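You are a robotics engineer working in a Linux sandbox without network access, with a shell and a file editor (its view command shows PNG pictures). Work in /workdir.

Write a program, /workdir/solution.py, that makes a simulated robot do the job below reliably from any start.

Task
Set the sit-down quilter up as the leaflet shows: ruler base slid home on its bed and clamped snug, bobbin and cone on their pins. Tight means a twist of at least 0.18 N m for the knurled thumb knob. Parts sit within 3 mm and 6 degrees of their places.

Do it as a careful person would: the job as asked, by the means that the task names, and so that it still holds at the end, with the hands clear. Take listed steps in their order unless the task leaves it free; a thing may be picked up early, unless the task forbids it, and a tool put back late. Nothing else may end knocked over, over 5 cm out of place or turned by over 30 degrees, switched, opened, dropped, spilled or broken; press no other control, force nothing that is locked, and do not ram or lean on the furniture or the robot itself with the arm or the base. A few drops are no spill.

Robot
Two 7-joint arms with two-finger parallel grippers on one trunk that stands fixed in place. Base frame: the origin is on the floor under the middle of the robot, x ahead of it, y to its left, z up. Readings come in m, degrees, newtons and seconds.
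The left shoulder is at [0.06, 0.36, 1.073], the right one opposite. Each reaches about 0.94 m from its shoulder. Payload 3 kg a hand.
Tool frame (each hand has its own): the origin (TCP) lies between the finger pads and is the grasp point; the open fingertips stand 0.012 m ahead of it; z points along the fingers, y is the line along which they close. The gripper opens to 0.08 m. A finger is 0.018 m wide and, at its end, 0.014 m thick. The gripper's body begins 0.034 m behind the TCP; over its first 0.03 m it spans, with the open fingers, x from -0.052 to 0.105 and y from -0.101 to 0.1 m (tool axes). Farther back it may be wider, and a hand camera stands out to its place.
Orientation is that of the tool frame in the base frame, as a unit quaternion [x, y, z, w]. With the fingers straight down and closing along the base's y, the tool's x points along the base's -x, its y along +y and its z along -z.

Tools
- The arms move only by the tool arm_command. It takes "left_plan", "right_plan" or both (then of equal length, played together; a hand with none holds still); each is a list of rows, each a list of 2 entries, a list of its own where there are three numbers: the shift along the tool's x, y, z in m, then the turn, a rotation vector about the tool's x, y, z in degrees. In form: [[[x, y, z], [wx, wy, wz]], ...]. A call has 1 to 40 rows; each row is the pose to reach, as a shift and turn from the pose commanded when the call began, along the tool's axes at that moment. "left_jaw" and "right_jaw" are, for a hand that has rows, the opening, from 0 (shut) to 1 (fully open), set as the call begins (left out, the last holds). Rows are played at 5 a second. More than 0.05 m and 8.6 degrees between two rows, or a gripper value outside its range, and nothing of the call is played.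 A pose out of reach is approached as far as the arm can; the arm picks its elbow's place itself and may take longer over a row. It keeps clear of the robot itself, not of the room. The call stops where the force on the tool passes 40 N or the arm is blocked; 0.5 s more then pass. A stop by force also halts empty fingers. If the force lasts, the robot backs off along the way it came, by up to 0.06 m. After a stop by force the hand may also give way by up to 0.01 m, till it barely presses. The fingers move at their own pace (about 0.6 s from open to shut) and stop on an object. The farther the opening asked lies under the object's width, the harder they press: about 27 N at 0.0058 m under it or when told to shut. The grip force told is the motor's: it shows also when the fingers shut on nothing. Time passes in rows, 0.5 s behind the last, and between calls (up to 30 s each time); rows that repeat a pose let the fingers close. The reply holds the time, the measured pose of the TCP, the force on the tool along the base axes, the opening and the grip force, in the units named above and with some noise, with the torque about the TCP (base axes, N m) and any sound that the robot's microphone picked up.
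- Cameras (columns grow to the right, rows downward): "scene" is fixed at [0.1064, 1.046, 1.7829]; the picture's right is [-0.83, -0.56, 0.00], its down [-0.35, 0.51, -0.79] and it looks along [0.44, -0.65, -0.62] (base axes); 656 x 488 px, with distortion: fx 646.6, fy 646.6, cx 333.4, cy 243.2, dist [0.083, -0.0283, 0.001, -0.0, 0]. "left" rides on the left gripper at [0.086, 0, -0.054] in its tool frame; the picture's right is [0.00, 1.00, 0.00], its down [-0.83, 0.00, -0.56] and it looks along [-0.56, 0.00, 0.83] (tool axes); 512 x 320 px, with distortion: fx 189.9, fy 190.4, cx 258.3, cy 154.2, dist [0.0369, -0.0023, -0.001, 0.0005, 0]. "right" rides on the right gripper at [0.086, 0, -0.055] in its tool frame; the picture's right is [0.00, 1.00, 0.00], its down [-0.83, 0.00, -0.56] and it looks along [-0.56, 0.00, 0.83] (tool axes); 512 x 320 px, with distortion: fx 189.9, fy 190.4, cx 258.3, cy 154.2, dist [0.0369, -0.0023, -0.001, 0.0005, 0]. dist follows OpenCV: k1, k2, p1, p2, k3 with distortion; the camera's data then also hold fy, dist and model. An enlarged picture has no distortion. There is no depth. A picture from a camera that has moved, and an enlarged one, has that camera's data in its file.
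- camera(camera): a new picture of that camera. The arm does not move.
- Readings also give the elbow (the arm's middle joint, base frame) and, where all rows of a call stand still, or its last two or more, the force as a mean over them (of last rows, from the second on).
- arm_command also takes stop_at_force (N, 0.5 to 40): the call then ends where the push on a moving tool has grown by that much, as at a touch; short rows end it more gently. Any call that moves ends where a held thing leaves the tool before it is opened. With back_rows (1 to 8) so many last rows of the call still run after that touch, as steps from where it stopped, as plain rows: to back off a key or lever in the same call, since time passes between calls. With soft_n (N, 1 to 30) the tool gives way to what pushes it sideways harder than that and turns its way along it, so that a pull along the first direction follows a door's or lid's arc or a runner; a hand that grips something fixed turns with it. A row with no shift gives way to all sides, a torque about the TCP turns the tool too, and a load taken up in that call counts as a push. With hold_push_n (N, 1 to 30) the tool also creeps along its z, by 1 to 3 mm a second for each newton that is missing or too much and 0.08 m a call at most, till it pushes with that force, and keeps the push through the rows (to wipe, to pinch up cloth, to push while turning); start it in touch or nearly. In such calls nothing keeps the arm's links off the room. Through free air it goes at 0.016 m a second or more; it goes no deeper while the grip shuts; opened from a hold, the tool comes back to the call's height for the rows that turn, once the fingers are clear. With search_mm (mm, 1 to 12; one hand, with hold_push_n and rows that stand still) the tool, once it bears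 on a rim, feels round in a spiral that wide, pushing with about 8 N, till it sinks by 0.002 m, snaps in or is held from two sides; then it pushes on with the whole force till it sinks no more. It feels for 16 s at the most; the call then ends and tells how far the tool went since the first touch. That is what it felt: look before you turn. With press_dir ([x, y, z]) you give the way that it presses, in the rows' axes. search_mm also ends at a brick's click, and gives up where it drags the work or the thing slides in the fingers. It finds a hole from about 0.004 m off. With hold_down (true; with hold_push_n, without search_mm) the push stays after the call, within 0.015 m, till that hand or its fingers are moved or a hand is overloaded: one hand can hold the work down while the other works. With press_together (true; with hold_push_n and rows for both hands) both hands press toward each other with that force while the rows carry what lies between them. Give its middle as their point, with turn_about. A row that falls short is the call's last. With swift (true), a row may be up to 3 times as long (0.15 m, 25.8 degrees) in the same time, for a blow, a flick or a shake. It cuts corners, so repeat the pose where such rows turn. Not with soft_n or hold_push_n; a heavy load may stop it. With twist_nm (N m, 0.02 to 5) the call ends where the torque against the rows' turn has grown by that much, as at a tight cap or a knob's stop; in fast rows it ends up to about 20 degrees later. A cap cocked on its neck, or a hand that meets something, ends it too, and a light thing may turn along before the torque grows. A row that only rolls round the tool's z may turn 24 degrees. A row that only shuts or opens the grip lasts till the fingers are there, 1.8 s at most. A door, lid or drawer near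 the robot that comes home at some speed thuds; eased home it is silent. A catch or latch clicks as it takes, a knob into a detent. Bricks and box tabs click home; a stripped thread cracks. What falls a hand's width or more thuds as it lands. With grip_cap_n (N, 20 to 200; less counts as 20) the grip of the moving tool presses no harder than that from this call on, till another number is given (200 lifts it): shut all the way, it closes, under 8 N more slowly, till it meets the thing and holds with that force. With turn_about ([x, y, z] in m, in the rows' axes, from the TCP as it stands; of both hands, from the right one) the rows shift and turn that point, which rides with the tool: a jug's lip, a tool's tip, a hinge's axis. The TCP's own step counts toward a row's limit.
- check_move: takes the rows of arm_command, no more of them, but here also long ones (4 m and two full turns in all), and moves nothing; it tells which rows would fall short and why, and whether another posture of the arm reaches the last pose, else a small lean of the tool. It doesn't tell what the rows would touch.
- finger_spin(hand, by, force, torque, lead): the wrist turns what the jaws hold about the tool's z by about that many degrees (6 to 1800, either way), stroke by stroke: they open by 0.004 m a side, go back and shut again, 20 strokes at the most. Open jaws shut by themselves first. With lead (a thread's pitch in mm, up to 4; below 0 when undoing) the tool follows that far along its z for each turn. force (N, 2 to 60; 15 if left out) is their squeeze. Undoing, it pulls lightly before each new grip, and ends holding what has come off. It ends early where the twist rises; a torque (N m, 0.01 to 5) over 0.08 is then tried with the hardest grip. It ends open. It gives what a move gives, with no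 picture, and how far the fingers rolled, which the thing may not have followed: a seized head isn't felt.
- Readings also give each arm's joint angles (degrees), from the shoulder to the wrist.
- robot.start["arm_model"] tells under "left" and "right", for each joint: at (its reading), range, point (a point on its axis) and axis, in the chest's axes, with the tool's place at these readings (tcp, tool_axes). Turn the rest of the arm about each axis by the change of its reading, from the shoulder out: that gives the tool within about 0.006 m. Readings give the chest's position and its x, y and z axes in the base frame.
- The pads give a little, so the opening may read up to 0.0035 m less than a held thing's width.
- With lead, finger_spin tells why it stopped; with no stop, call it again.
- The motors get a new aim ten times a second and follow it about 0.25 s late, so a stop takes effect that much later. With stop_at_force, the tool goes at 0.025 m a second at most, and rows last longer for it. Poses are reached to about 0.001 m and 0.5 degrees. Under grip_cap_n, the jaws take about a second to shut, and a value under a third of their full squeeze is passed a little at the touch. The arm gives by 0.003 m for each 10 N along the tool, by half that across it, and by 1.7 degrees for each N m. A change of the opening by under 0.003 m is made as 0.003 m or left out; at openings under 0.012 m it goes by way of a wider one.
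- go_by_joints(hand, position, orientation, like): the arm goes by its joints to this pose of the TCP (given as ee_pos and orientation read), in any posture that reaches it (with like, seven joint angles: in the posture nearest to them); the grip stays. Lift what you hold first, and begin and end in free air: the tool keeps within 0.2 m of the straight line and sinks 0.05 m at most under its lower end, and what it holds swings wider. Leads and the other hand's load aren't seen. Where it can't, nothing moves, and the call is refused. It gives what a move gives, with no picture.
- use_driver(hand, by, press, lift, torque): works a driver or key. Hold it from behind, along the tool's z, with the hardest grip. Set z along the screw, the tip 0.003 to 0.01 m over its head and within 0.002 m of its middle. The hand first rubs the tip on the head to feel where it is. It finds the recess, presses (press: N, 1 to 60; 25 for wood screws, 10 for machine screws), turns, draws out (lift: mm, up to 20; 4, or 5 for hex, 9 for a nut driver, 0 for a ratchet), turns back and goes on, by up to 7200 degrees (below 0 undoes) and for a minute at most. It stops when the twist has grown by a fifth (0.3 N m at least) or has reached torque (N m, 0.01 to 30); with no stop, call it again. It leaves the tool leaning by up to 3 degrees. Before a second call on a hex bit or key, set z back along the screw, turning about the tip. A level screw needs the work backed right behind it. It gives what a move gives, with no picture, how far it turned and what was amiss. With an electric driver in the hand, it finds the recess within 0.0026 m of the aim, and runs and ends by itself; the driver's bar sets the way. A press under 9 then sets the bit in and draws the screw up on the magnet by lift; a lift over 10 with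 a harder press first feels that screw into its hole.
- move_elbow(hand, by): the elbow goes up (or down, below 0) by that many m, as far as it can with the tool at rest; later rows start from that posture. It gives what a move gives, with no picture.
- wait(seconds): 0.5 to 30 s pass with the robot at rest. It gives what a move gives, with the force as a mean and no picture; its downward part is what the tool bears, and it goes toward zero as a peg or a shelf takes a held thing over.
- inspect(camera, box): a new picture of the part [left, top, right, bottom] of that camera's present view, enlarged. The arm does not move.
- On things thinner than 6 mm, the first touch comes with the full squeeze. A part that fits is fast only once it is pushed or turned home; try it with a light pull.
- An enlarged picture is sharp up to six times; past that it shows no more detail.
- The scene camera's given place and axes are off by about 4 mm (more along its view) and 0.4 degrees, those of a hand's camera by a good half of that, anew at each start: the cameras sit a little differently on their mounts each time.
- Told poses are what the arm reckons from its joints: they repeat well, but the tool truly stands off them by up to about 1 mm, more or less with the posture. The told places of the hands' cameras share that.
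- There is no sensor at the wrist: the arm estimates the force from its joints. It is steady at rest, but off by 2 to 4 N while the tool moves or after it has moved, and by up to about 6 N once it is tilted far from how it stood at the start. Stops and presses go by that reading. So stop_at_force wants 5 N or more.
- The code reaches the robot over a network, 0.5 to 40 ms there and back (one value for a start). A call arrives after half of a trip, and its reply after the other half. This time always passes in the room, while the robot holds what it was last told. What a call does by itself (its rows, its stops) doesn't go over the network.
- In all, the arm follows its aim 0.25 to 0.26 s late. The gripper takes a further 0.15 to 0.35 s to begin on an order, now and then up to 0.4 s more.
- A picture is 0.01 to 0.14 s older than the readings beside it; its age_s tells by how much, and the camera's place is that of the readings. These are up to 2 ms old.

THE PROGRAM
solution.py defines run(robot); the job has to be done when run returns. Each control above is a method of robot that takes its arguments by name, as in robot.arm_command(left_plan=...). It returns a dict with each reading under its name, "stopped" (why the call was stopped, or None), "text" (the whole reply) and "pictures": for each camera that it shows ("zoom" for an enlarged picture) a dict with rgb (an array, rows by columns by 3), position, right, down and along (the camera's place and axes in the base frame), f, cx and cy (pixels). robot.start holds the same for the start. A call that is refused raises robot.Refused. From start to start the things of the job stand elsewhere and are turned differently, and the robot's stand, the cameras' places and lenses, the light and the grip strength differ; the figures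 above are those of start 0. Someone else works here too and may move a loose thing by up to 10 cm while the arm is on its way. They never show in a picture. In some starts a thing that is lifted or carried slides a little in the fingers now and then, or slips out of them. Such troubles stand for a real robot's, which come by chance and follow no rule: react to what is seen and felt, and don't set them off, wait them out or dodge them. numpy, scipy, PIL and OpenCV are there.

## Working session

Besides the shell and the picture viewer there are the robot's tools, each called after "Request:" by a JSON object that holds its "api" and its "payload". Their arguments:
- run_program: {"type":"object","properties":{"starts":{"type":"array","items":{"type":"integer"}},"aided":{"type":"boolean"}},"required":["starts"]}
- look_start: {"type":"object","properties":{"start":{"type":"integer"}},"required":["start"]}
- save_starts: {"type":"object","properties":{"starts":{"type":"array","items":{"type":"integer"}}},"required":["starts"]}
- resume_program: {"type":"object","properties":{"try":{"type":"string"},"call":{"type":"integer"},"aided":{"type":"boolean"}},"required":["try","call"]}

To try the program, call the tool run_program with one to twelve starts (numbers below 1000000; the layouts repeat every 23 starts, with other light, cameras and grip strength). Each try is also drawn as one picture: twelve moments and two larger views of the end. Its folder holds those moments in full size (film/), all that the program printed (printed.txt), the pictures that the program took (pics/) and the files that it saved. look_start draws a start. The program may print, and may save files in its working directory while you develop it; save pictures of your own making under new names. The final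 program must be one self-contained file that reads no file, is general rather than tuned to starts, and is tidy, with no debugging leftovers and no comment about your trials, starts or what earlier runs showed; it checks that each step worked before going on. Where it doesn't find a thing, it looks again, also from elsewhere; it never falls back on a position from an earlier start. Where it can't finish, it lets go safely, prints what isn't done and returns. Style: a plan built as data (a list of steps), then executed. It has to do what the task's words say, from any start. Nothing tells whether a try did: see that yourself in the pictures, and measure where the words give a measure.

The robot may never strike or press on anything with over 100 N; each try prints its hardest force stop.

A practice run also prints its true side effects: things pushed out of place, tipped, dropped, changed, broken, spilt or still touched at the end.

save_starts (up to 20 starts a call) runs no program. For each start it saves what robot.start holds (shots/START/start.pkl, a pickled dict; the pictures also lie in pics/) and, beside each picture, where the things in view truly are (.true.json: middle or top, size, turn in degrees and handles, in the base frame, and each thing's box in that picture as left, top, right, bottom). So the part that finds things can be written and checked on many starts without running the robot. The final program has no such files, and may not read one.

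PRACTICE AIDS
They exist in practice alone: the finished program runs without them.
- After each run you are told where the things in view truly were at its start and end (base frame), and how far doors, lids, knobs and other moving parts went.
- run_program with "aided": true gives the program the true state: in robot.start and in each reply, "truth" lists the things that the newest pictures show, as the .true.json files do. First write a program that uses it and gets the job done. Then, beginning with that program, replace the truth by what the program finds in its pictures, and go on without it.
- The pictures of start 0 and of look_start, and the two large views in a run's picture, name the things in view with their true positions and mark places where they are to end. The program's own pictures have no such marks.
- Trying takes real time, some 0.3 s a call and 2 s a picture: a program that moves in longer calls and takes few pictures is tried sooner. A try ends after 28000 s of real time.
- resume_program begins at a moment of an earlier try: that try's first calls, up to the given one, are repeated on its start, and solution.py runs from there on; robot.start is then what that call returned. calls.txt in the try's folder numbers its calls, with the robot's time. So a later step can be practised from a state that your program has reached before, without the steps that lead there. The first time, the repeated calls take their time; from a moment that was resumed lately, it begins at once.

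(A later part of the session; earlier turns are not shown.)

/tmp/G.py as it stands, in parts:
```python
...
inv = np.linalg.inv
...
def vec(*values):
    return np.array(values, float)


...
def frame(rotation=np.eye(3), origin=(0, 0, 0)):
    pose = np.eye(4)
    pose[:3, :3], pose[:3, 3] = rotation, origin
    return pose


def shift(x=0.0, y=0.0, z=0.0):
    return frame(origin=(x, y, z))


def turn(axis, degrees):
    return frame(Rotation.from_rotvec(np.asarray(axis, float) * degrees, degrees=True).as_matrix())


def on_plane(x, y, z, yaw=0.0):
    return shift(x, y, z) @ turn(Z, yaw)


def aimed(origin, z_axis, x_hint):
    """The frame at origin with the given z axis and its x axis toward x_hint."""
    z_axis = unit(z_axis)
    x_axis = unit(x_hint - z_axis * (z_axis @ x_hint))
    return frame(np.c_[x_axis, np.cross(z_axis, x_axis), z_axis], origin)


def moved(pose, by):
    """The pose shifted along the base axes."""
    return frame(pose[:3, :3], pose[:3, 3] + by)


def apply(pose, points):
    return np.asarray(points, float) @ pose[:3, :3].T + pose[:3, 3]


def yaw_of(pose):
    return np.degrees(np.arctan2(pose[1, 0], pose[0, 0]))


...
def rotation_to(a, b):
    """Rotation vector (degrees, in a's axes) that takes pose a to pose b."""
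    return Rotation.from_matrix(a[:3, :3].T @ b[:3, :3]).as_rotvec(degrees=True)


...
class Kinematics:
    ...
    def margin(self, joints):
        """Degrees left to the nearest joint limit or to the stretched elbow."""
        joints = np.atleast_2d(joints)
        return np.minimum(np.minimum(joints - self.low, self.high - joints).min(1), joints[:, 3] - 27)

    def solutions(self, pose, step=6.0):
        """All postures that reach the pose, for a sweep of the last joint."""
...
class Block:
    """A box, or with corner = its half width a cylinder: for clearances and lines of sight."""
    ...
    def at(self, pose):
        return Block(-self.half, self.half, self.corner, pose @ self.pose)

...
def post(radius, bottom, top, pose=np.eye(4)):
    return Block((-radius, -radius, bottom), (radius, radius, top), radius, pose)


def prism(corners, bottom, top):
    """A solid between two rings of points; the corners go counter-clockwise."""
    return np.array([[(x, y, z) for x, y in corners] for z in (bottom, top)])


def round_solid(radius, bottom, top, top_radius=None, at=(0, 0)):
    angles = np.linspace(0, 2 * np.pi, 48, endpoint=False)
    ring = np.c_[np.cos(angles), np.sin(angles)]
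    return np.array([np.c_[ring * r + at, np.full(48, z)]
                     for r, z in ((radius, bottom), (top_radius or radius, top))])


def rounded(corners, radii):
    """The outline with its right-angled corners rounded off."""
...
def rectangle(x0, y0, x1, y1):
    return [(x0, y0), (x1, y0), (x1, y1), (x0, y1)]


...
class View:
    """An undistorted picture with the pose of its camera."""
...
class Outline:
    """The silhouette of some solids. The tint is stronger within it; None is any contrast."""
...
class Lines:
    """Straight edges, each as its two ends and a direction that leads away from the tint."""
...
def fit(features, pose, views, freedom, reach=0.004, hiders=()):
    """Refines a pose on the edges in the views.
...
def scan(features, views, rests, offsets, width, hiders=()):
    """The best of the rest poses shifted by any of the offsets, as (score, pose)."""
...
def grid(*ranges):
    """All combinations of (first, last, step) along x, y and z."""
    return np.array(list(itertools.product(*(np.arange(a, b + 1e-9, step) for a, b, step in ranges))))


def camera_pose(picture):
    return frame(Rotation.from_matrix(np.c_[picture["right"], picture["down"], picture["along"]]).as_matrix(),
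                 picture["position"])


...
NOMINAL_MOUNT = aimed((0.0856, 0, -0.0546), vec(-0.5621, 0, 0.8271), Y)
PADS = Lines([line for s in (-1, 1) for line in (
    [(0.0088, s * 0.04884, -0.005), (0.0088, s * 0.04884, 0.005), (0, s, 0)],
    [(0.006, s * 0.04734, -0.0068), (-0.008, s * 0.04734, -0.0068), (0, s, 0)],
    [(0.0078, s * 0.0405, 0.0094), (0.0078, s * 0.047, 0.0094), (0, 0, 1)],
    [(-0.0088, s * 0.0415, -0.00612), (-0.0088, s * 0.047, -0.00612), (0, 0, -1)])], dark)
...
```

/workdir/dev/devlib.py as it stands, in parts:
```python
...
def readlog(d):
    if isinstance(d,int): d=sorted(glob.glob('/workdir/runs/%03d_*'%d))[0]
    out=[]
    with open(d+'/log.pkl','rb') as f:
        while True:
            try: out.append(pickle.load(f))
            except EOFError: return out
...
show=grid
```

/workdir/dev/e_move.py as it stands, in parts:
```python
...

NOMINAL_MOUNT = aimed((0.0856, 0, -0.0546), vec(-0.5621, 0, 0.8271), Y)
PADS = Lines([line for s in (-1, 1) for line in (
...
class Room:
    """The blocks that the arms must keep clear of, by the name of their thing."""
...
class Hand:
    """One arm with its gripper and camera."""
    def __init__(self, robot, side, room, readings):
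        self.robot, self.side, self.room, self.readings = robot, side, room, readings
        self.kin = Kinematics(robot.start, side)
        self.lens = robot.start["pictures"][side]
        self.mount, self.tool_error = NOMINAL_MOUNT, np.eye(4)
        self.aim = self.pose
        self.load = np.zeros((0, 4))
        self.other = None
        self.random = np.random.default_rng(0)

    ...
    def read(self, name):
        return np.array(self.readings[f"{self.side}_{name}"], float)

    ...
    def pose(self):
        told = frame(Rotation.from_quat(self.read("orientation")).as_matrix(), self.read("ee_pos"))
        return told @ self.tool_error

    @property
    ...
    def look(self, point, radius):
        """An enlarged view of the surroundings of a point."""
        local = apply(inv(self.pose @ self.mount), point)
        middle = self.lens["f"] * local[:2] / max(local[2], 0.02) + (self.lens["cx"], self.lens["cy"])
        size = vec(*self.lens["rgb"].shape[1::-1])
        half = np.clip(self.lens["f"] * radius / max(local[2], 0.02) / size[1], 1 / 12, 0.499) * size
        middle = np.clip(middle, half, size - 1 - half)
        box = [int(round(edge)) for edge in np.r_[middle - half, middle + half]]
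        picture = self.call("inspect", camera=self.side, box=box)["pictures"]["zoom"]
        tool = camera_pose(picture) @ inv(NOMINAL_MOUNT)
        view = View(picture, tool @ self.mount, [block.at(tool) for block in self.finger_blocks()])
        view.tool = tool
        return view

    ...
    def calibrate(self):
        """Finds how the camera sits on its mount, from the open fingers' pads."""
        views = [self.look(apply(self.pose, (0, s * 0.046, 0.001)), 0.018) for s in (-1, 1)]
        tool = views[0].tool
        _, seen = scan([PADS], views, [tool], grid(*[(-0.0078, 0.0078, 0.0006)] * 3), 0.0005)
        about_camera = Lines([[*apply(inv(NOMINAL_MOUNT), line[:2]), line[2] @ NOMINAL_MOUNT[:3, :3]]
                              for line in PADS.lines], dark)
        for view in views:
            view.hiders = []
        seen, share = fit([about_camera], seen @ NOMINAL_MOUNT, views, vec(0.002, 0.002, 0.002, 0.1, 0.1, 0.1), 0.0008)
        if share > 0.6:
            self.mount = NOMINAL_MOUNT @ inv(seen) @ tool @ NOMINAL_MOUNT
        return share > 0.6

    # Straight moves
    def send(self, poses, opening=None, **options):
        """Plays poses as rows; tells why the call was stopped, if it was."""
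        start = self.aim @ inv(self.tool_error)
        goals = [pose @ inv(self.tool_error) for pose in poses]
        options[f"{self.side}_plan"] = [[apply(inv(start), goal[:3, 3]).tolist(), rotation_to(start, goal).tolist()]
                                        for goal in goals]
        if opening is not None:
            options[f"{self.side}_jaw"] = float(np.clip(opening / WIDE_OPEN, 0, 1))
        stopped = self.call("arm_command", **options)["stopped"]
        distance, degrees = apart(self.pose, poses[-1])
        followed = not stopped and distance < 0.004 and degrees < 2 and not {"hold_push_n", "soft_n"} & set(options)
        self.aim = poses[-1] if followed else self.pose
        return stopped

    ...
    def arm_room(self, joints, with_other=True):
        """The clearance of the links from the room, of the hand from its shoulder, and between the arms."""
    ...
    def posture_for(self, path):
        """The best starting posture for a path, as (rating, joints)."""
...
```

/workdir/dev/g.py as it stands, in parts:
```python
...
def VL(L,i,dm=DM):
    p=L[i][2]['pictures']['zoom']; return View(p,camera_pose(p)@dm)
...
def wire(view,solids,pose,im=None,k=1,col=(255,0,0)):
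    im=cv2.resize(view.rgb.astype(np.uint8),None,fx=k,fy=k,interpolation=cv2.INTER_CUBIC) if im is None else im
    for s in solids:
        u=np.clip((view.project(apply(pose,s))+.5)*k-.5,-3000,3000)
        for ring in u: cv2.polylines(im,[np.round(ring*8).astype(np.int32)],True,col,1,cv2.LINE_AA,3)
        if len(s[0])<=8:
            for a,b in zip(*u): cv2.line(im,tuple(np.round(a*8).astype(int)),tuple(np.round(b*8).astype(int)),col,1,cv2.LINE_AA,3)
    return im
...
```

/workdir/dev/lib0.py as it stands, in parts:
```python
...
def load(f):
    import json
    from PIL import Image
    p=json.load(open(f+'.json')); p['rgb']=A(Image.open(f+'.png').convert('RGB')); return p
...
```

View /workdir/pics/a.png

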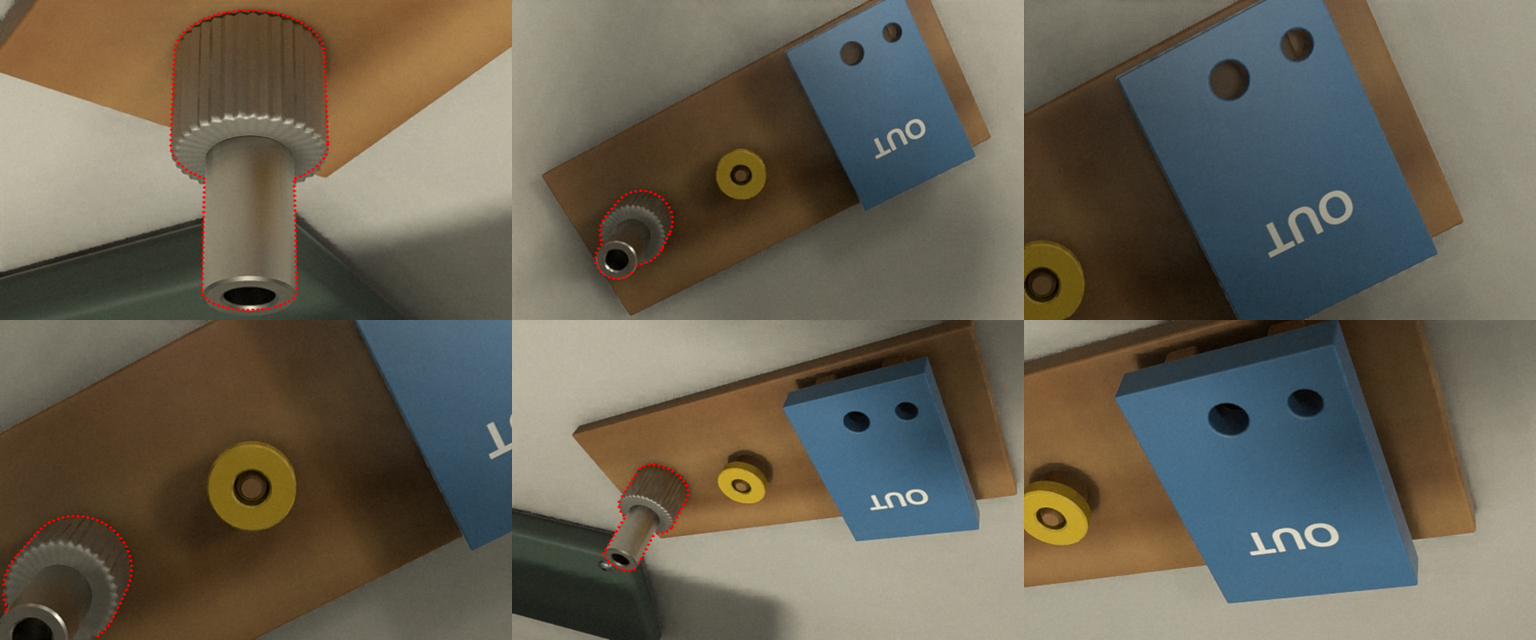

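View /workdir/pics/b.png

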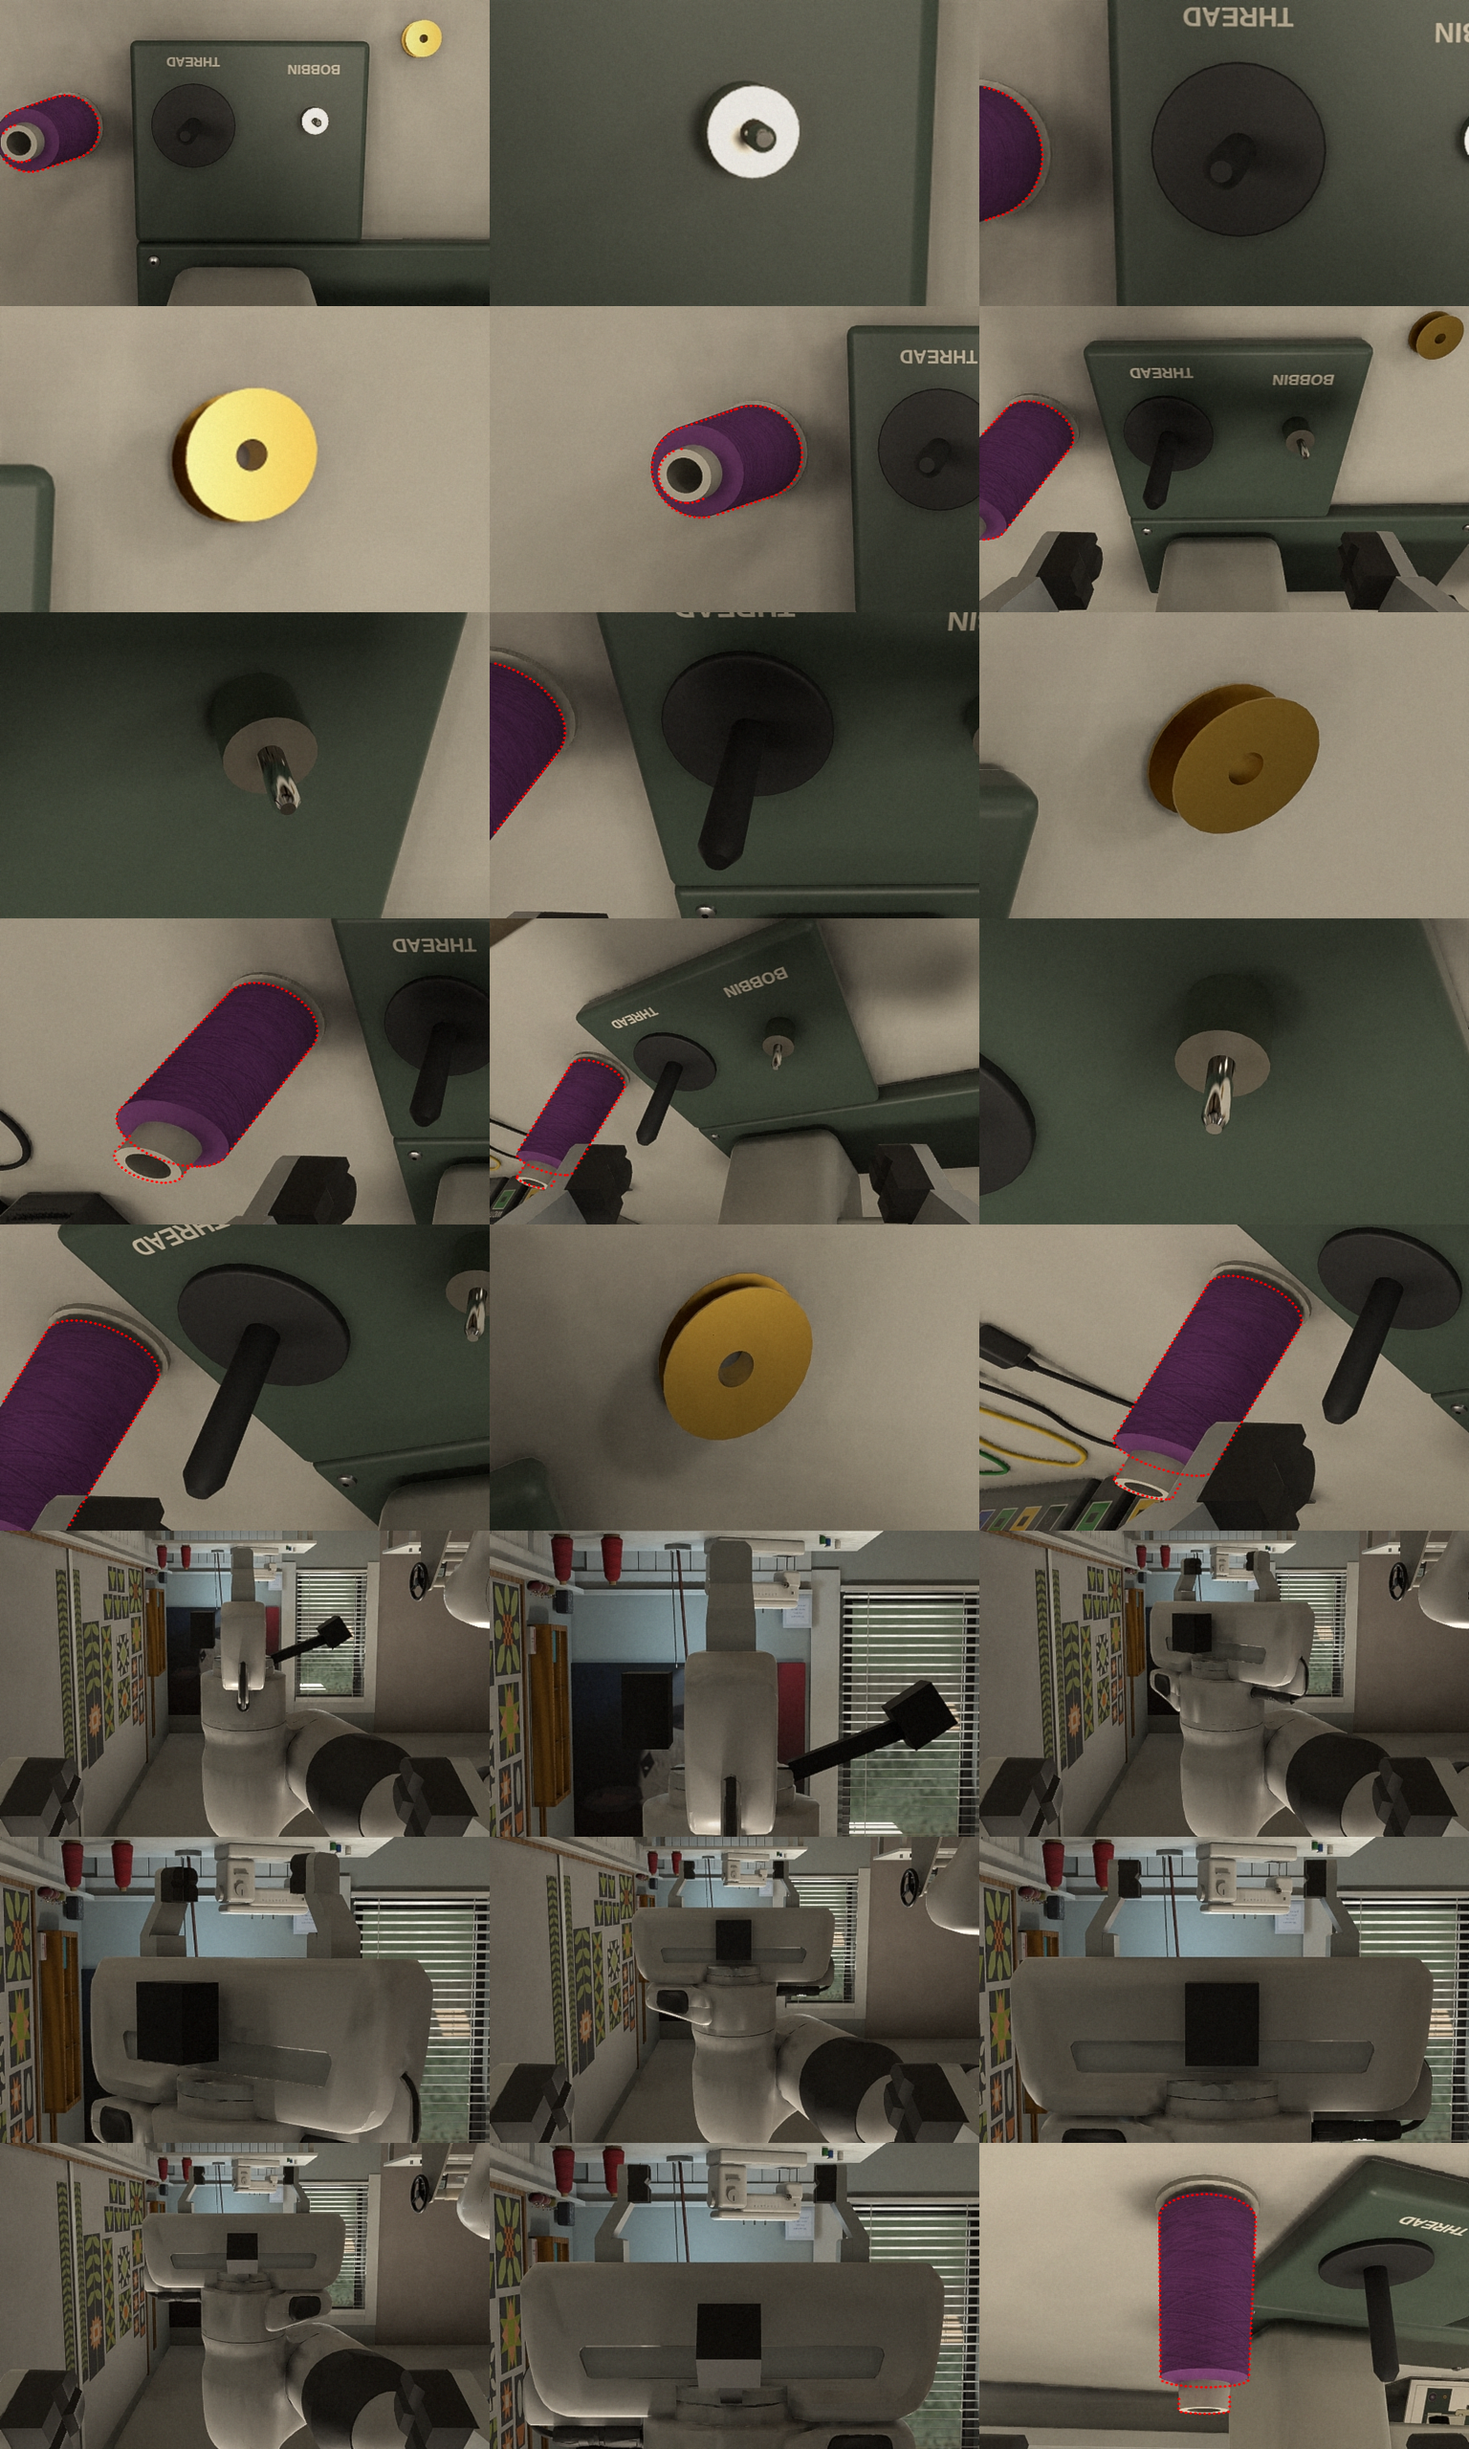

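```bash
cd /workdir/dev; cat > d_model.py <<'E'


# ---------------------------------------------------------------- what the things look like

TABLE = 0.74

# The machine: origin on the table under the middle of the bed's free end, x to the back, y off that end.
BED_TOP, BED_HALF = 0.14, 0.04
BOBBIN_SEAT, CONE_SEAT = vec(-0.1545, -0.269, 0.033), vec(-0.149, -0.354, 0.0215)
BOBBIN_PIN_LENGTH, CONE_PIN_LENGTH = 0.015, 0.06
BED = Block((-BED_HALF, -0.28, 0.089), (BED_HALF, 0, BED_TOP))
UPPER_WORKS = [Block((-0.046, -0.378, 0), (0.046, -0.272, 0.28)),
               Block((-0.033, -0.395, 0.235), (0.033, -0.09, 0.32)),
               Block((-0.036, -0.1, 0.21), (0.036, -0.025, 0.32)),
               Block((-0.05, -0.15, 0.26), (0, -0.115, 0.3)),
               Block((-0.009, -0.08, 0.155), (0.009, -0.05, 0.21))]
FOOT_PLATES = [(-0.06, -0.396, 0.06, -0.09), (-0.209, -0.396, -0.06, -0.232)]
PINS = [post(0.009, -0.015, BOBBIN_PIN_LENGTH, shift(*BOBBIN_SEAT)), post(0.007, 0, CONE_PIN_LENGTH, shift(*CONE_SEAT))]
MACHINE_BLOCKS = [BED, *UPPER_WORKS] + [Block((*p[:2], 0), (*p[2:], 0.018)) for p in FOOT_PLATES]
FOOT = Outline([prism(rounded(rectangle(*p), 0.004), 0, 0.017) for p in FOOT_PLATES], dark, [BED, *UPPER_WORKS])
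NEEDLE_PLATE = Outline([prism([(-0.0284, -0.0886), (0.0284, -0.0886), (0.0284, -0.0388), (0.0242, -0.0346),
                               (-0.0242, -0.0346), (-0.0284, -0.0388)], BED_TOP, BED_TOP + 0.0058)], dark, UPPER_WORKS)
CONE_PIN = Outline([round_solid(0.0298, -0.004, 0, at=CONE_SEAT[:2]) + CONE_SEAT[2] * Z,
                    round_solid(0.006, 0, 0.055, at=CONE_SEAT[:2]) + CONE_SEAT[2] * Z], None)

# The ruler base: origin on the plate's underside at the end of its slot, with the machine's axes when it is on.
PLATE, SLOT_HALF = 0.006, 0.029
FRONT, BACK, OPEN_END, SHUT_END = -0.075, 0.105, -0.14, 0.09
STUD, GUIDE = vec(-0.081, -0.055, -0.0685), vec(-0.067, -0.037, -0.0685)
BRACKET = [Block((0.04, -0.086, 0), (0.058, 0.002, -0.004)), Block((0.04, -0.086, 0), (0.045, 0.002, -0.062)),
           Block((0.04, -0.075, 0), (0.045, -0.022, -0.082)), Block((0.028, -0.112, -0.052), (0.046, -0.08, -0.062))]
RODS = Block(STUD + (0, -0.007, -0.007), (0.04, GUIDE[1] + 0.004, STUD[2] + 0.007))
PLATE_RIM = rounded([(FRONT, OPEN_END), (-0.0345, OPEN_END), (-SLOT_HALF, -0.1275), (-SLOT_HALF, 0), (SLOT_HALF, 0),
                     (SLOT_HALF, -0.1275), (0.0345, OPEN_END), (BACK, OPEN_END), (BACK, SHUT_END), (FRONT, SHUT_END)],
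                    [0.016, 0, 0, 0, 0, 0, 0, 0.016, 0.016, 0.016])
PLATE_UNDERSIDE = Outline([prism(PLATE_RIM, 0, 0.0003)], cream, [RODS, *BRACKET])

JAW_HALF, JAW_THICK, JAW_HOLES = (0.026, 0.038), 0.01, [(0.002, -0.025, 0.0045), (-0.016, -0.025, 0.0036)]
JAW = Outline([prism(rectangle(-0.026, -0.038, 0.026, 0.038), -JAW_THICK, 0)], blue)
WASHER = Outline([round_solid(0.0109, -0.0049, 0)], yellow)
KNOB = Outline([round_solid(0.014, 0, 0.0203), round_solid(0.0079, 0.0203, 0.0478)], None)
BOBBIN = Outline([round_solid(0.0125, 0, 0.011)], brassy)
CONE = Outline([round_solid(0.0235, 0.0088, 0.0868, 0.019)], purple)
BOARD = Outline([prism(rectangle(-0.095, -0.04, 0.095, 0.04), 0, 0.008)], brassy)
E
cat > t12.py <<'E'
from g import *
import time,pickle
def mount_of(L,i):
    vs=[View(L[i+j][2]['pictures']['zoom'],NOMINAL_MOUNT) for j in(0,1)]
    _,P=scan([PADS],vs,[np.eye(4)],grid(*[(-.0078,.0078,.0006)]*3),0.0005)
    P,sh=fit([PADS],P,vs,vec(.003,.003,.003,.001,.001,.001),0.0008)
    return inv(NOMINAL_MOUNT)@inv(P)@NOMINAL_MOUNT
out={}
for s in range(12):
    L=D.readlog(f'../runs/007_start{s}'); dl,dr=mount_of(L,1),mount_of(L,3)
    vs=[VL(L,i,dl) for i in (9,10,11)]+[VL(L,i,dr) for i in (12,13,14)]
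    for v in vs:
        tool=v.pose@inv(NOMINAL_MOUNT); v.hiders=[Block((-0.011,k*0.039,-0.035),(0.011,k*0.067,0.012),0,tool) for k in(-1,1)]
    t=time.time()
    sc,M=scan([FOOT,NEEDLE_PLATE],[vs[0],vs[3]],[on_plane(0.8,0.15,TABLE,a) for a in range(-12,13,3)],grid((-.14,.16,.008),(-.2,.25,.008),(0,0,1)),0.006)
    M,sh=fit([FOOT,NEEDLE_PLATE,CONE_PIN],M,vs,vec(.02,.02,.001,.1,.1,4),0.008)
    print(s,round(sc,2),round(sh,2),M[:3,3],round(yaw_of(M),2),round(time.time()-t,1))
    T={t['name'].split()[-1]:t for t in json.load(open(glob.glob(f'../shots/{s}/pics/*scene.true.json')[0]))['things']}
    print('    ',' '.join(f"{k}({', '.join('%.0f'%x for x in apply(inv(M),t['centre'])[:2]*1000)})" for k,t in T.items()))
    out[s]=dict(M=M,T=T,vs=[(dict(rgb=v.rgb.astype(np.uint8),f=v.f,cx=v.centre[0],cy=v.centre[1]),v.pose) for v in vs])
pickle.dump(out,open('survey.pkl','wb'))
E
python3 t12.py
```

```text
0 0.97 0.88 [0.8306 0.2062 0.7406] -0.14 0.7
     base(-72, 285) jaw(-182, 48) washer(-151, -12) bobbin(-212, -189) cone(-148, -446) knob(-126, -57)
1 0.88 0.75 [0.7802 0.1113 0.739 ] -0.03 0.7
     base(-24, 234) jaw(-118, 31) washer(-144, -31) bobbin(-228, -199) cone(-134, -458) knob(-164, -79) board(-139, -20)
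2 0.88 0.63 [0.7791 0.1086 0.7409] 0.22 0.7
     base(-80, 268) jaw(-163, -42) washer(-166, -109) bobbin(-57, 94) cone(28, -557) knob(-169, -160)
3 0.76 0.69 [0.7812 0.1059 0.7397] -0.55 0.7
     base(-20, 289) jaw(-176, 52) washer(-155, -11) bobbin(73, -53) cone(-163, -188) knob(-139, -61)
4 0.82 0.78 [0.7817 0.1073 0.7386] -0.43 0.7
     base(-87, 267) jaw(-97, 10) washer(-103, -57) bobbin(-48, 97) cone(-194, -498) knob(-108, -109)
5 0.72 0.93 [0.7794 0.3091 0.7398] -0.2 0.7
     base(-79, 276) jaw(-155, 12) washer(-175, -52) bobbin(-187, -189) cone(59, -461) knob(-191, -102)
6 0.86 0.69 [0.7804 0.1093 0.7394] -0.26 0.7
     base(-36, 252) jaw(-126, 9) washer(-127, -58) bobbin(-76, -184) cone(14, -493) knob(-128, -110)
7 0.73 0.7 [0.7777 0.1064 0.74  ] 0.01 0.7
     base(-59, 241) jaw(-198, 12) washer(-198, -55) bobbin(-77, -58) cone(-184, -198) knob(-198, -107)
8 0.87 0.88 [0.8812 0.0558 0.7397] -0.27 0.7
     base(-42, 266) jaw(-145, 0) washer(-171, -62) bobbin(-93, -206) cone(-92, -516) knob(-192, -110)
9 0.71 0.8 [0.7795 0.0053 0.74  ] -0.14 0.7
     base(-109, 238) jaw(-188, 55) washer(-188, -12) bobbin(-96, -111) cone(-161, -147) knob(-187, -64)
10 0.82 0.75 [0.7827 0.1571 0.7387] -0.42 0.7
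     base(-110, 259) jaw(-115, 57) washer(-113, -10) bobbin(79, -377) cone(-93, -198) knob(-110, -62)
11 0.83 0.85 [0.7811 0.1073 0.7393] -0.06 0.7
     base(-14, 262) jaw(-119, -18) washer(-116, -85) bobbin(98, 41) cone(-41, -477) knob(-114, -137)
```

```bash
cd /workdir/dev
cat > t13.py <<'E'
from g import *
import pickle
S=pickle.load(open('survey.pkl','rb'))
ims=[]
for s in (0,3,5,8,9,11):
    M=S[s]['M']; v=View(*S[s]['vs'][0]); im=v.rgb.astype(np.uint8).copy()
    wire(v,[prism(rectangle(-0.25,-1,0.3,0.45),0,0),np.array([[(0.13,0.35,0),(0.188,-0.064,0)],[(0.29,0.372,0.26),(0.348,-0.042,0.26)]])],M,im)
    ims.append(im)
D.show(ims,3)
E
python3 t13.py
```

```text
(no output)
```

View /workdir/pics/a.png

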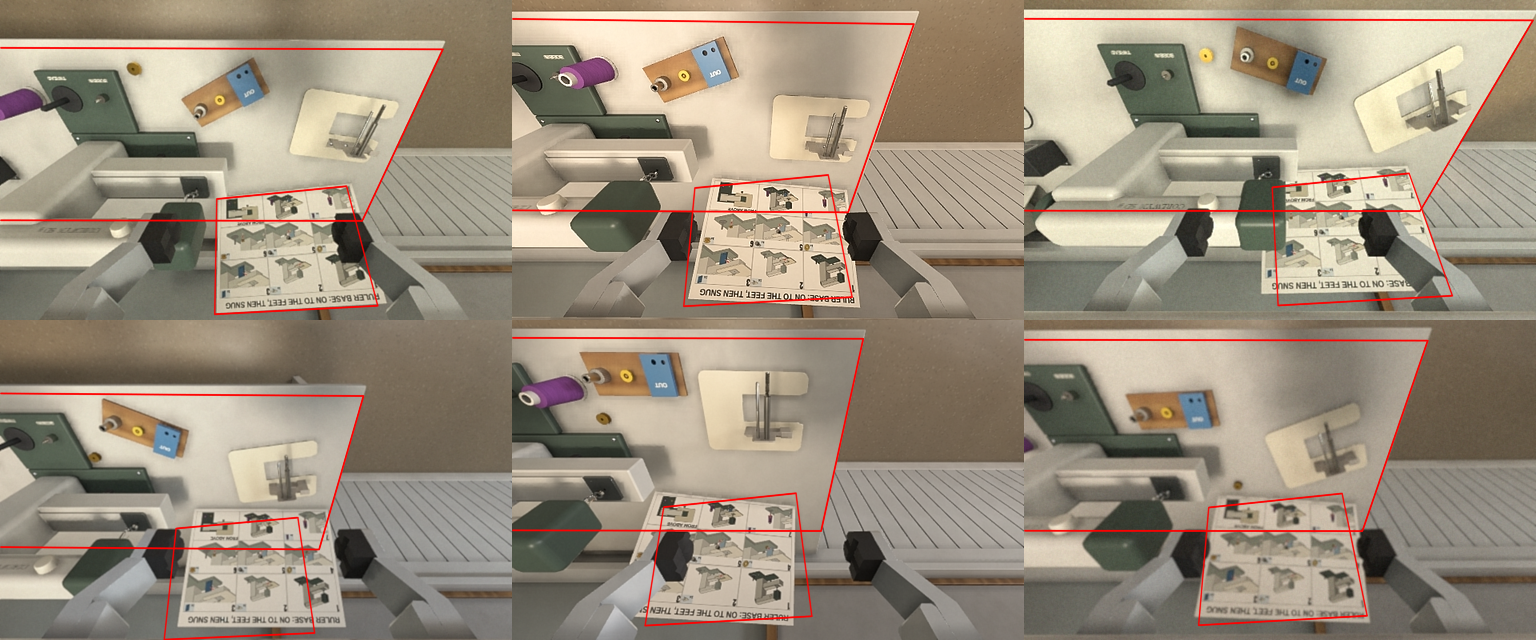

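```bash
cd /workdir/dev; python3 - <<'E'
s=open('e_move.py').read()
s=s.replace("NOMINAL_MOUNT = aimed((0.0856, 0, -0.0546), vec(-0.5621, 0, 0.8271), Y)","NOMINAL_MOUNT = aimed((0.0856, 0, -0.0547), vec(-0.5624, 0, 0.8269), Y)")
s=s.replace("        self.mount, self.tool_error = NOMINAL_MOUNT, np.eye(4)\n","        self.mount = NOMINAL_MOUNT\n        self.bias = (camera_pose(self.lens) @ inv(NOMINAL_MOUNT))[:3, 3] - self.pose[:3, 3]\n")
s=s.replace('''        told = frame(Rotation.from_quat(self.read("orientation")).as_matrix(), self.read("ee_pos"))
        return told @ self.tool_error
''','''        return frame(Rotation.from_quat(self.read("orientation")).as_matrix(), self.read("ee_pos"))
''')
s=s.replace("tool = camera_pose(picture) @ inv(NOMINAL_MOUNT)\n","tool = moved(camera_pose(picture) @ inv(NOMINAL_MOUNT), -self.bias)\n")
s=s.replace('''        start = self.aim @ inv(self.tool_error)
        goals = [pose @ inv(self.tool_error) for pose in poses]
        options[f"{self.side}_plan"] = [[apply(inv(start), goal[:3, 3]).tolist(), rotation_to(start, goal).tolist()]
                                        for goal in goals]
''','''        options[f"{self.side}_plan"] = [[apply(inv(self.aim), pose[:3, 3]).tolist(), rotation_to(self.aim, pose).tolist()]
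                                        for pose in poses]
''')
open('e_move.py','w').write(s)
s=open('d_model.py').read()
s=s.replace("# The ruler base:",'''TABLE_FRONT, TABLE_END = -0.262, 0.45
TABLE_TOP = Block((TABLE_FRONT, -1.5, -0.04), (0.4, TABLE_END, 0))
TABLE_FRAME = Block((TABLE_FRONT + 0.03, -1.5, -0.14), (0.4, TABLE_END, -0.04))
LEAFLET = Block((0, -0.12, 0), (0.2, 0.45, 0.34), 0, shift(0.118) @ turn(Y, 28))
REGULATOR = Block((-0.01, -1.3, 0), (0.4, -0.6, 0.07))

# The ruler base:''')
open('d_model.py','w').write(s)
E
cat > t14.py <<'E'
from g import *
import pickle
S=pickle.load(open('survey.pkl','rb'))
for s in range(12):
    M=S[s]['M']; vs=[View(*v) for v in S[s]['vs']]
    F=Lines([[(-0.262,-0.3,0),(-0.262,0.42,0),-X]],bright)
    P,sh=fit([F],M,vs,vec(.02,0,0,0,0,0),0.012)
    sc,B=scan([PLATE_UNDERSIDE],vs[:1],[M@on_plane(-0.06,0.25,PLATE,a)@turn(X,180) for a in range(-180,180,8)],grid((-.16,.16,.008),(-.2,.2,.008),(0,0,1)),0.006)
    B,s2=fit([PLATE_UNDERSIDE],B,vs[:3],vec(.02,.02,.001,.1,.1,6),0.008)
    print(s,(inv(M)@P)[0,3].round(4),round(sh,2),round(sc,2),round(s2,2),apply(B,(0.012,-0.025,-0.037))-S[s]['T']['base']['centre'],round(yaw_of(B)+90-S[s]['T']['base']['yaw'],1))
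    S[s]['B']=B
pickle.dump(S,open('survey.pkl','wb'))
E
time python3 t14.py
```

```text
0 -0.003 1.0 0.81 0.98 [ 0.0016 -0.0023 -0.0002] -0.3
1 -0.0038 0.96 0.87 0.99 [-0.0018  0.0027 -0.0012] -0.1
2 0.0007 0.58 0.87 0.98 [ 0.0015 -0.0021 -0.0001] 1.0
3 -0.0045 0.63 0.83 0.9 [ 0.0005  0.0026 -0.0004] 0.6
4 -0.0042 1.0 0.85 0.99 [ 0.0027  0.0015 -0.0007] 0.3
5 -0.0031 1.0 0.69 0.94 [-0.0001 -0.0004 -0.0006] 0.0
6 -0.004 0.59 0.88 0.99 [-0.0012  0.0026 -0.0004] 0.7
7 0.0018 0.62 0.81 0.98 [ 0.0014 -0.0019 -0.0006] 0.7
8 -0.0047 0.6 0.8 0.99 [-0.0015 -0.0006 -0.0006] 0.4
9 -0.0024 0.71 0.81 0.99 [ 0.0011 -0.0014 -0.0003] -0.1
10 -0.0047 0.79 0.87 0.97 [ 0.0019  0.0004 -0.0009] 0.4
11 -0.0041 0.84 0.85 0.99 [-0.0018 -0.0002 -0.001 ] 0.6
real	0m10.601s
user	0m10.610s
sys	0m0.823s
```

```bash
cd /workdir/dev; sed -i 's/TABLE_FRONT, TABLE_END = -0.262/TABLE_FRONT, TABLE_END = -0.265/' d_model.py; cat >> g.py <<'E'
import pickle,types
def fake(s):
    S=pickle.load(open('/workdir/dev/survey.pkl','rb'))[s]
    rb=types.SimpleNamespace(start=pickle.load(open(f'/workdir/shots/{s}/start.pkl','rb')))
    room=Room(); rd=dict(rb.start); L=Hand(rb,'left',room,rd); R=Hand(rb,'right',room,rd); L.other=R; R.other=L
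    M=on_plane(*S['M'][:2,3],TABLE,yaw_of(S['M']))
    room.things['table']=[b.at(M) for b in (TABLE_TOP,TABLE_FRAME,LEAFLET,REGULATOR)]
    room.things['machine']=[b.at(M) for b in MACHINE_BLOCKS+PINS]
    return S,M,room,L,R
E
cat > t15.py <<'E'
from g import *
for s in range(12):
    S,M,room,L,R=fake(s); out=[]
    Be=M@on_plane(-0.235,0.26,PLATE)@turn(X,180)
    for side in(1,-1):
        g=aimed((0.005,-0.0476,STUD[2]),Z,side*X)
        up=lambda P,h: moved(P,h*Z)
        r,q=L.posture_for([up(S['B']@g,0.1),S['B']@g,up(S['B']@g,0.04),up(Be@g,0.04),Be@g,up(Be@g,0.1)]); out.append(f'{r:.2f}')
    for side in(1,-1):
      for way in (1,-1):
        g=aimed((-0.055,-0.028,0.003),X,side*Y)
        G0=Be@g
        hang=M@shift(-0.2,0.28,0.23)@turn(Y,80)@frame((inv(M)@G0)[:3,:3])
        path=[G0@shift(z=-0.06),G0,moved(G0,0.04*Z),hang,hang@turn(Z,90*way),hang@turn(Z,180*way),M@shift(0,0.17,BED_TOP+0.003)@g,M@shift(0,-0.034,BED_TOP)@g,M@shift(-0.06,-0.034,BED_TOP)@g]
        r,q=L.posture_for(path); out.append(f'{r:.2f} {None if q is None else np.round(q).astype(int)}' if r>0 else f'{r:.1f}')
    print(s,*out,sep=' | ')
E
time python3 t15.py
```

```text
0 | 1.00 | 1.00 | -1.0 | -1.0 | -1.0 | -1.0
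1 | 1.00 | 1.00 | -1.0 | -1.0 | -1.0 | -1.0
2 | 1.00 | 1.00 | -1.0 | -1.0 | -1.0 | -1.0
3 | 1.00 | 1.00 | -1.0 | -1.0 | -1.0 | -1.0
4 | 1.00 | 1.00 | -1.0 | -1.0 | -1.0 | -1.0
5 | 1.00 | 1.00 | -1.0 | -1.0 | -1.0 | -1.0
6 | 1.00 | 1.00 | -1.0 | -1.0 | -1.0 | -1.0
7 | 1.00 | 1.00 | -1.0 | -1.0 | -1.0 | -1.0
8 | 1.00 | 1.00 | -5.9 | -1.0 | -5.3 | -8.5
9 | 1.00 | 1.00 | -1.0 | -1.0 | -1.0 | -1.0
10 | 1.00 | 1.00 | -1.0 | -1.0 | -1.0 | -1.0
11 | 1.00 | 1.00 | -1.0 | -1.0 | -1.0 | -1.0
real	0m1.947s
user	0m2.002s
sys	0m0.140s
```

```bash
cd /workdir/dev; cat > t16.py <<'E'
from g import *
for s in (1,8):
    S,M,room,L,R=fake(s)
    Be=M@on_plane(-0.235,0.26,PLATE)@turn(X,180)
    for side in(1,-1):
        g=aimed((-0.055,-0.028,0.003),X,side*Y)
        for n,P in dict(edge=Be@g,start=M@shift(0,0.17,BED_TOP+0.003)@g,home=M@shift(0,-0.034,BED_TOP)@g).items():
            q=L.kin.solutions(P,4.0); 
            if len(q):
                m=L.kin.margin(q); a=L.arm_room(q,False); k=np.argsort(-np.minimum(m/15,a/0.03))[:3]
                print(s,side,n,P[:3,3],len(q),[(np.round(q[i]).astype(int).tolist(),round(m[i]),round(a[i],3)) for i in k[:2]])
            else: print(s,side,n,'none')
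E
python3 t16.py
```

```text
1 1 edge [0.4903 0.3994 0.743 ] 48 [([-82, -97, 142, 145, -119, 62, -23], 2, np.float64(-0.015)), ([-90, -91, 142, 146, -123, 70, -27], 8, np.float64(-0.015))]
1 1 start [0.7253 0.2533 0.886 ] 28 [([58, 46, -44, 122, -156, 58, 109], 8, np.float64(0.098)), ([-122, -46, 136, 122, -156, 58, 109], 8, np.float64(0.098))]
1 1 home [0.7252 0.0493 0.883 ] 31 [([66, 51, -39, 104, -131, 48, 89], 30, np.float64(0.095)), ([59, 47, -30, 105, -134, 53, 85], 30, np.float64(0.095))]
1 -1 edge [0.4903 0.3994 0.743 ] 32 [([-82, -97, 142, 145, -119, 62, -203], 2, np.float64(-0.015)), ([-145, -57, 158, 152, -158, 108, 117], 2, np.float64(-0.015))]
1 -1 start [0.7253 0.2533 0.886 ] 44 [([82, 79, -68, 117, -148, 41, -39], 16, np.float64(0.098)), ([-98, -79, 112, 117, -148, 41, -39], 16, np.float64(0.098))]
1 -1 home [0.7252 0.0493 0.883 ] 33 [([77, 61, -53, 103, -126, 39, -83], 38, np.float64(0.095)), ([-103, -61, 127, 103, -126, 39, -83], 37, np.float64(0.095))]
8 1 edge [0.5925 0.3452 0.743 ] 44 [([68, 73, -42, 135, -140, 76, -47], 24, np.float64(0.088)), ([-112, -73, 138, 135, -140, 76, -47], 24, np.float64(0.088))]
8 1 start [0.8269 0.1981 0.886 ] 22 [([51, 58, -42, 95, -150, 44, 105], 14, np.float64(0.098)), ([-129, -58, 138, 95, -150, 44, 105], 14, np.float64(0.098))]
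8 1 home [ 0.8259 -0.0059  0.883 ] 18 [([49, 63, -28, 73, -126, 40, 73], 36, np.float64(0.095)), ([42, 60, -17, 74, -132, 45, 69], 32, np.float64(0.095))]
8 -1 edge [0.5925 0.3452 0.743 ] 28 [([-66, 75, 42, 135, 142, 78, 45], 22, np.float64(0.088)), ([114, -75, -138, 135, 142, 78, 45], 22, np.float64(0.088))]
8 -1 start [0.8269 0.1981 0.886 ] 38 [([65, 77, -63, 91, -144, 32, -55], 20, np.float64(0.098)), ([-115, -77, 117, 91, -144, 32, -55], 20, np.float64(0.098))]
8 -1 home [ 0.8259 -0.0059  0.883 ] 18 [([49, 63, -28, 73, -126, 40, -107], 36, np.float64(0.095)), ([42, 60, -17, 74, -132, 45, -111], 32, np.float64(0.095))]
```

```bash
cd /workdir/dev; cat > t15.py <<'E'
from g import *
for s in (1,5,8,9,0):
  S,M,room,L,R=fake(s)
  for yaw in(-45,-30,-15,0,15,30,45):
    out=[]
    for y in (0.2,0.3):
      for side in(1,-1):
        g=aimed((-0.055,-0.028,0.003),X,side*Y)
        Be=M@on_plane(TABLE_FRONT-0.025,y,PLATE,yaw)@turn(X,180)@shift(0.055,0.028)
        G0=Be@g
        r,q=L.posture_for([G0@shift(z=-0.04),G0,moved(G0,0.04*Z)]); out.append(f'{r:5.2f} {None if q is None or r<0 else np.round(q).astype(int)}'.ljust(42))
    print(s,str(yaw).rjust(3),*out,sep='|')
E
time python3 t15.py
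```

```text
1|-45| 0.98 [-20  48  -5 143 110  98 -99]       | 0.98 [-48  51  16 142 100  80  77]       | 1.00 [-12  54 -24 136 106 110 -91]       | 1.00 [-12  54 -24 136 106 110  89]       
1|-30|-1.00 None                                |-1.00 None                                |-1.00 None                                |-1.00 None                                
1|-15|-1.00 None                                |-1.00 None                                |-1.00 None                                |-1.00 None                                
1|  0|-1.00 None                                |-1.00 None                                |-1.00 None                                |-1.00 None                                
1| 15|-1.00 None                                |-1.00 None                                |-1.00 None                                |-1.00 None                                
1| 30|-1.00 None                                |-1.00 None                                |-1.00 None                                |-1.00 None                                
1| 45| 0.98 [  24   50   14  136 -101  102  -87]| 0.98 [  24   50   14  136 -101  102   93]| 0.98 [  30   48   -3  143 -107   91  -79]| 0.98 [  30   48   -3  143 -107   91  101]
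5|-45| 1.00 [-74  54  20 126  72  75 -83]       | 1.00 [-74  54  20 126  72  75  97]       | 1.00 [-70  56  11 111  69  86 -75]       | 0.87 [-70  56  11 111  69  86 105]       
5|-30| 0.51 [-34  51 -15 135 106 102 -91]       | 0.51 [-34  51 -15 135 106 102  89]       | 1.00 [-42  54 -16 122  99 102 -83]       | 1.00 [-42  54 -16 122  99 102  97]       
5|-15|-1.00 None                                |-1.00 None                                | 1.00 [-60  49   1 131 106  90 -91]       | 1.00 [-60  49   1 131 106  90  89]       
5|  0|-1.00 None                                |-1.00 None                                |-1.00 None                                |-1.00 None                                
5| 15|-1.00 None                                |-1.00 None                                |-1.00 None                                |-1.00 None                                
5| 30|-1.00 None                                |-1.00 None                                |-1.00 None                                |-1.00 None                                
5| 45| 0.95 [  30   51  -16  145 -117   86  -71]| 0.95 [   5   48    2  147 -128  101  101]| 0.96 [  27   57  -27  143 -129   82  -63]| 0.94 [  -8   48   -4  146 -145  100  101]
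8|-45| 1.00 [-11  49   0 132 123  91 -91]       | 1.00 [-25  51  12 131 117  83  85]       | 1.00 [-22  50  -3 127 111  91 -87]       | 1.00 [-50  54  22 126  98  73  89]       
8|-30| 1.00 [-15  49   8 138 140  92 -99]       | 1.00 [-34  53  21 137 132  82  73]       | 1.00 [-26  49   4 135 126  90 -95]       | 1.00 [-39  51  14 134 121  83  81]       
8|-15| 1.00 [  79   75  -40  140 -142   84  -43]| 1.00 [-46  62  33 140 142  84  57]       | 1.00 [ -30   50   12  141  143   92 -103]| 1.00 [-47  54  23 140 135  84  69]       
8|  0| 1.00 [  65   58  -30  139 -137   82  -63]| 0.91 [-59  80  42 140 144  89  37]       | 1.00 [  67   71  -38  141 -139   82  -47]| 1.00 [-64  69  37 141 141  84  49]       
8| 15| 1.00 [  61   54  -24  134 -122   76  -75]| 1.00 [  39   49   -7  136 -131   89   97]| 1.00 [  60   60  -32  138 -130   76  -63]| 0.98 [  26   49   -9  141 -145   94  101]
8| 30| 1.00 [  57   53  -19  127 -105   75  -87]| 1.00 [  37   50   -1  128 -114   88   89]| 1.00 [  46   52  -20  134 -118   78  -79]| 1.00 [  33   49   -9  135 -123   86   97]
8| 45| 1.00 [  30   53    7  119 -102   94  -99]| 1.00 [  30   53    7  119 -102   94   81]| 1.00 [  34   51   -7  127 -105   84  -91]| 1.00 [  34   51   -7  127 -105   84   89]
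9|-45| 0.99 [ -10   48    2  147  125   98 -103]| 0.99 [-37  53  21 145 115  81  69]       | 1.00 [-19  48  -6 143 111  98 -99]       | 1.00 [-44  50  14 142 102  82  77]       
9|-30|-1.00 None                                |-1.00 None                                |-1.00 None                                |-1.00 None                                
9|-15|-1.00 None                                |-1.00 None                                |-1.00 None                                |-1.00 None                                
9|  0|-1.00 None                                |-1.00 None                                |-1.00 None                                |-1.00 None                                
9| 15|-1.00 None                                |-1.00 None                                |-1.00 None                                |-1.00 None                                
9| 30|-1.00 None                                |-1.00 None                                |-1.00 None                                |-1.00 None                                
9| 45| 0.96 [ 60  51  -7 125 -79  85 -95]       | 0.96 [ 60  51  -7 125 -79  85  85]       | 0.96 [ 28  50  12 135 -99 100 -87]       | 0.96 [ 28  50  12 135 -99 100  93]       
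0|-45| 1.00 [-16  52 -18 131 108 104 -87]       | 1.00 [-16  52 -18 131 108 104  93]       | 1.00 [-77  59  29 121  71  68 -79]       | 1.00 [-77  59  29 121  71  68 101]       
0|-30| 1.00 [-28  48  -4 139 118  96 -95]       | 1.00 [-45  49  10 138 112  86  81]       | 1.00 [-58  51  11 129  99  81 -91]       | 1.00 [-58  51  11 129  99  81  89]       
0|-15| 0.21 [-26  48  -1 146 138 101 -99]       | 0.21 [-56  53  20 144 124  84  69]       | 0.21 [-40  48  -1 138 124  94 -95]       | 0.21 [-54  49  10 137 118  86  81]       
0|  0|-1.00 None                                |-1.00 None                                |-1.00 None                                |-1.00 None                                
0| 15| 0.19 [  52   58  -27  147 -133   87  -59]| 0.19 [-73  74  34 148 142  97  41]       | 0.20 [  54   73  -37  145 -136   85  -43]| 0.20 [-71  60  29 146 143  92  57]       
0| 30| 1.00 [  46   53  -20  142 -120   82  -71]| 1.00 [  22   48   -3  144 -130   96  101]| 1.00 [  46   61  -31  143 -128   78  -59]| 0.93 [  13   50  -11  145 -144   97  105]
0| 45| 1.00 [  35   49   -9  136 -107   85  -83]| 1.00 [  35   49   -9  136 -107   85   97]| 1.00 [  33   52  -20  138 -118   80  -75]| 1.00 [  20   49  -10  139 -123   88  101]
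real	0m1.275s
user	0m1.391s
sys	0m0.084s
```

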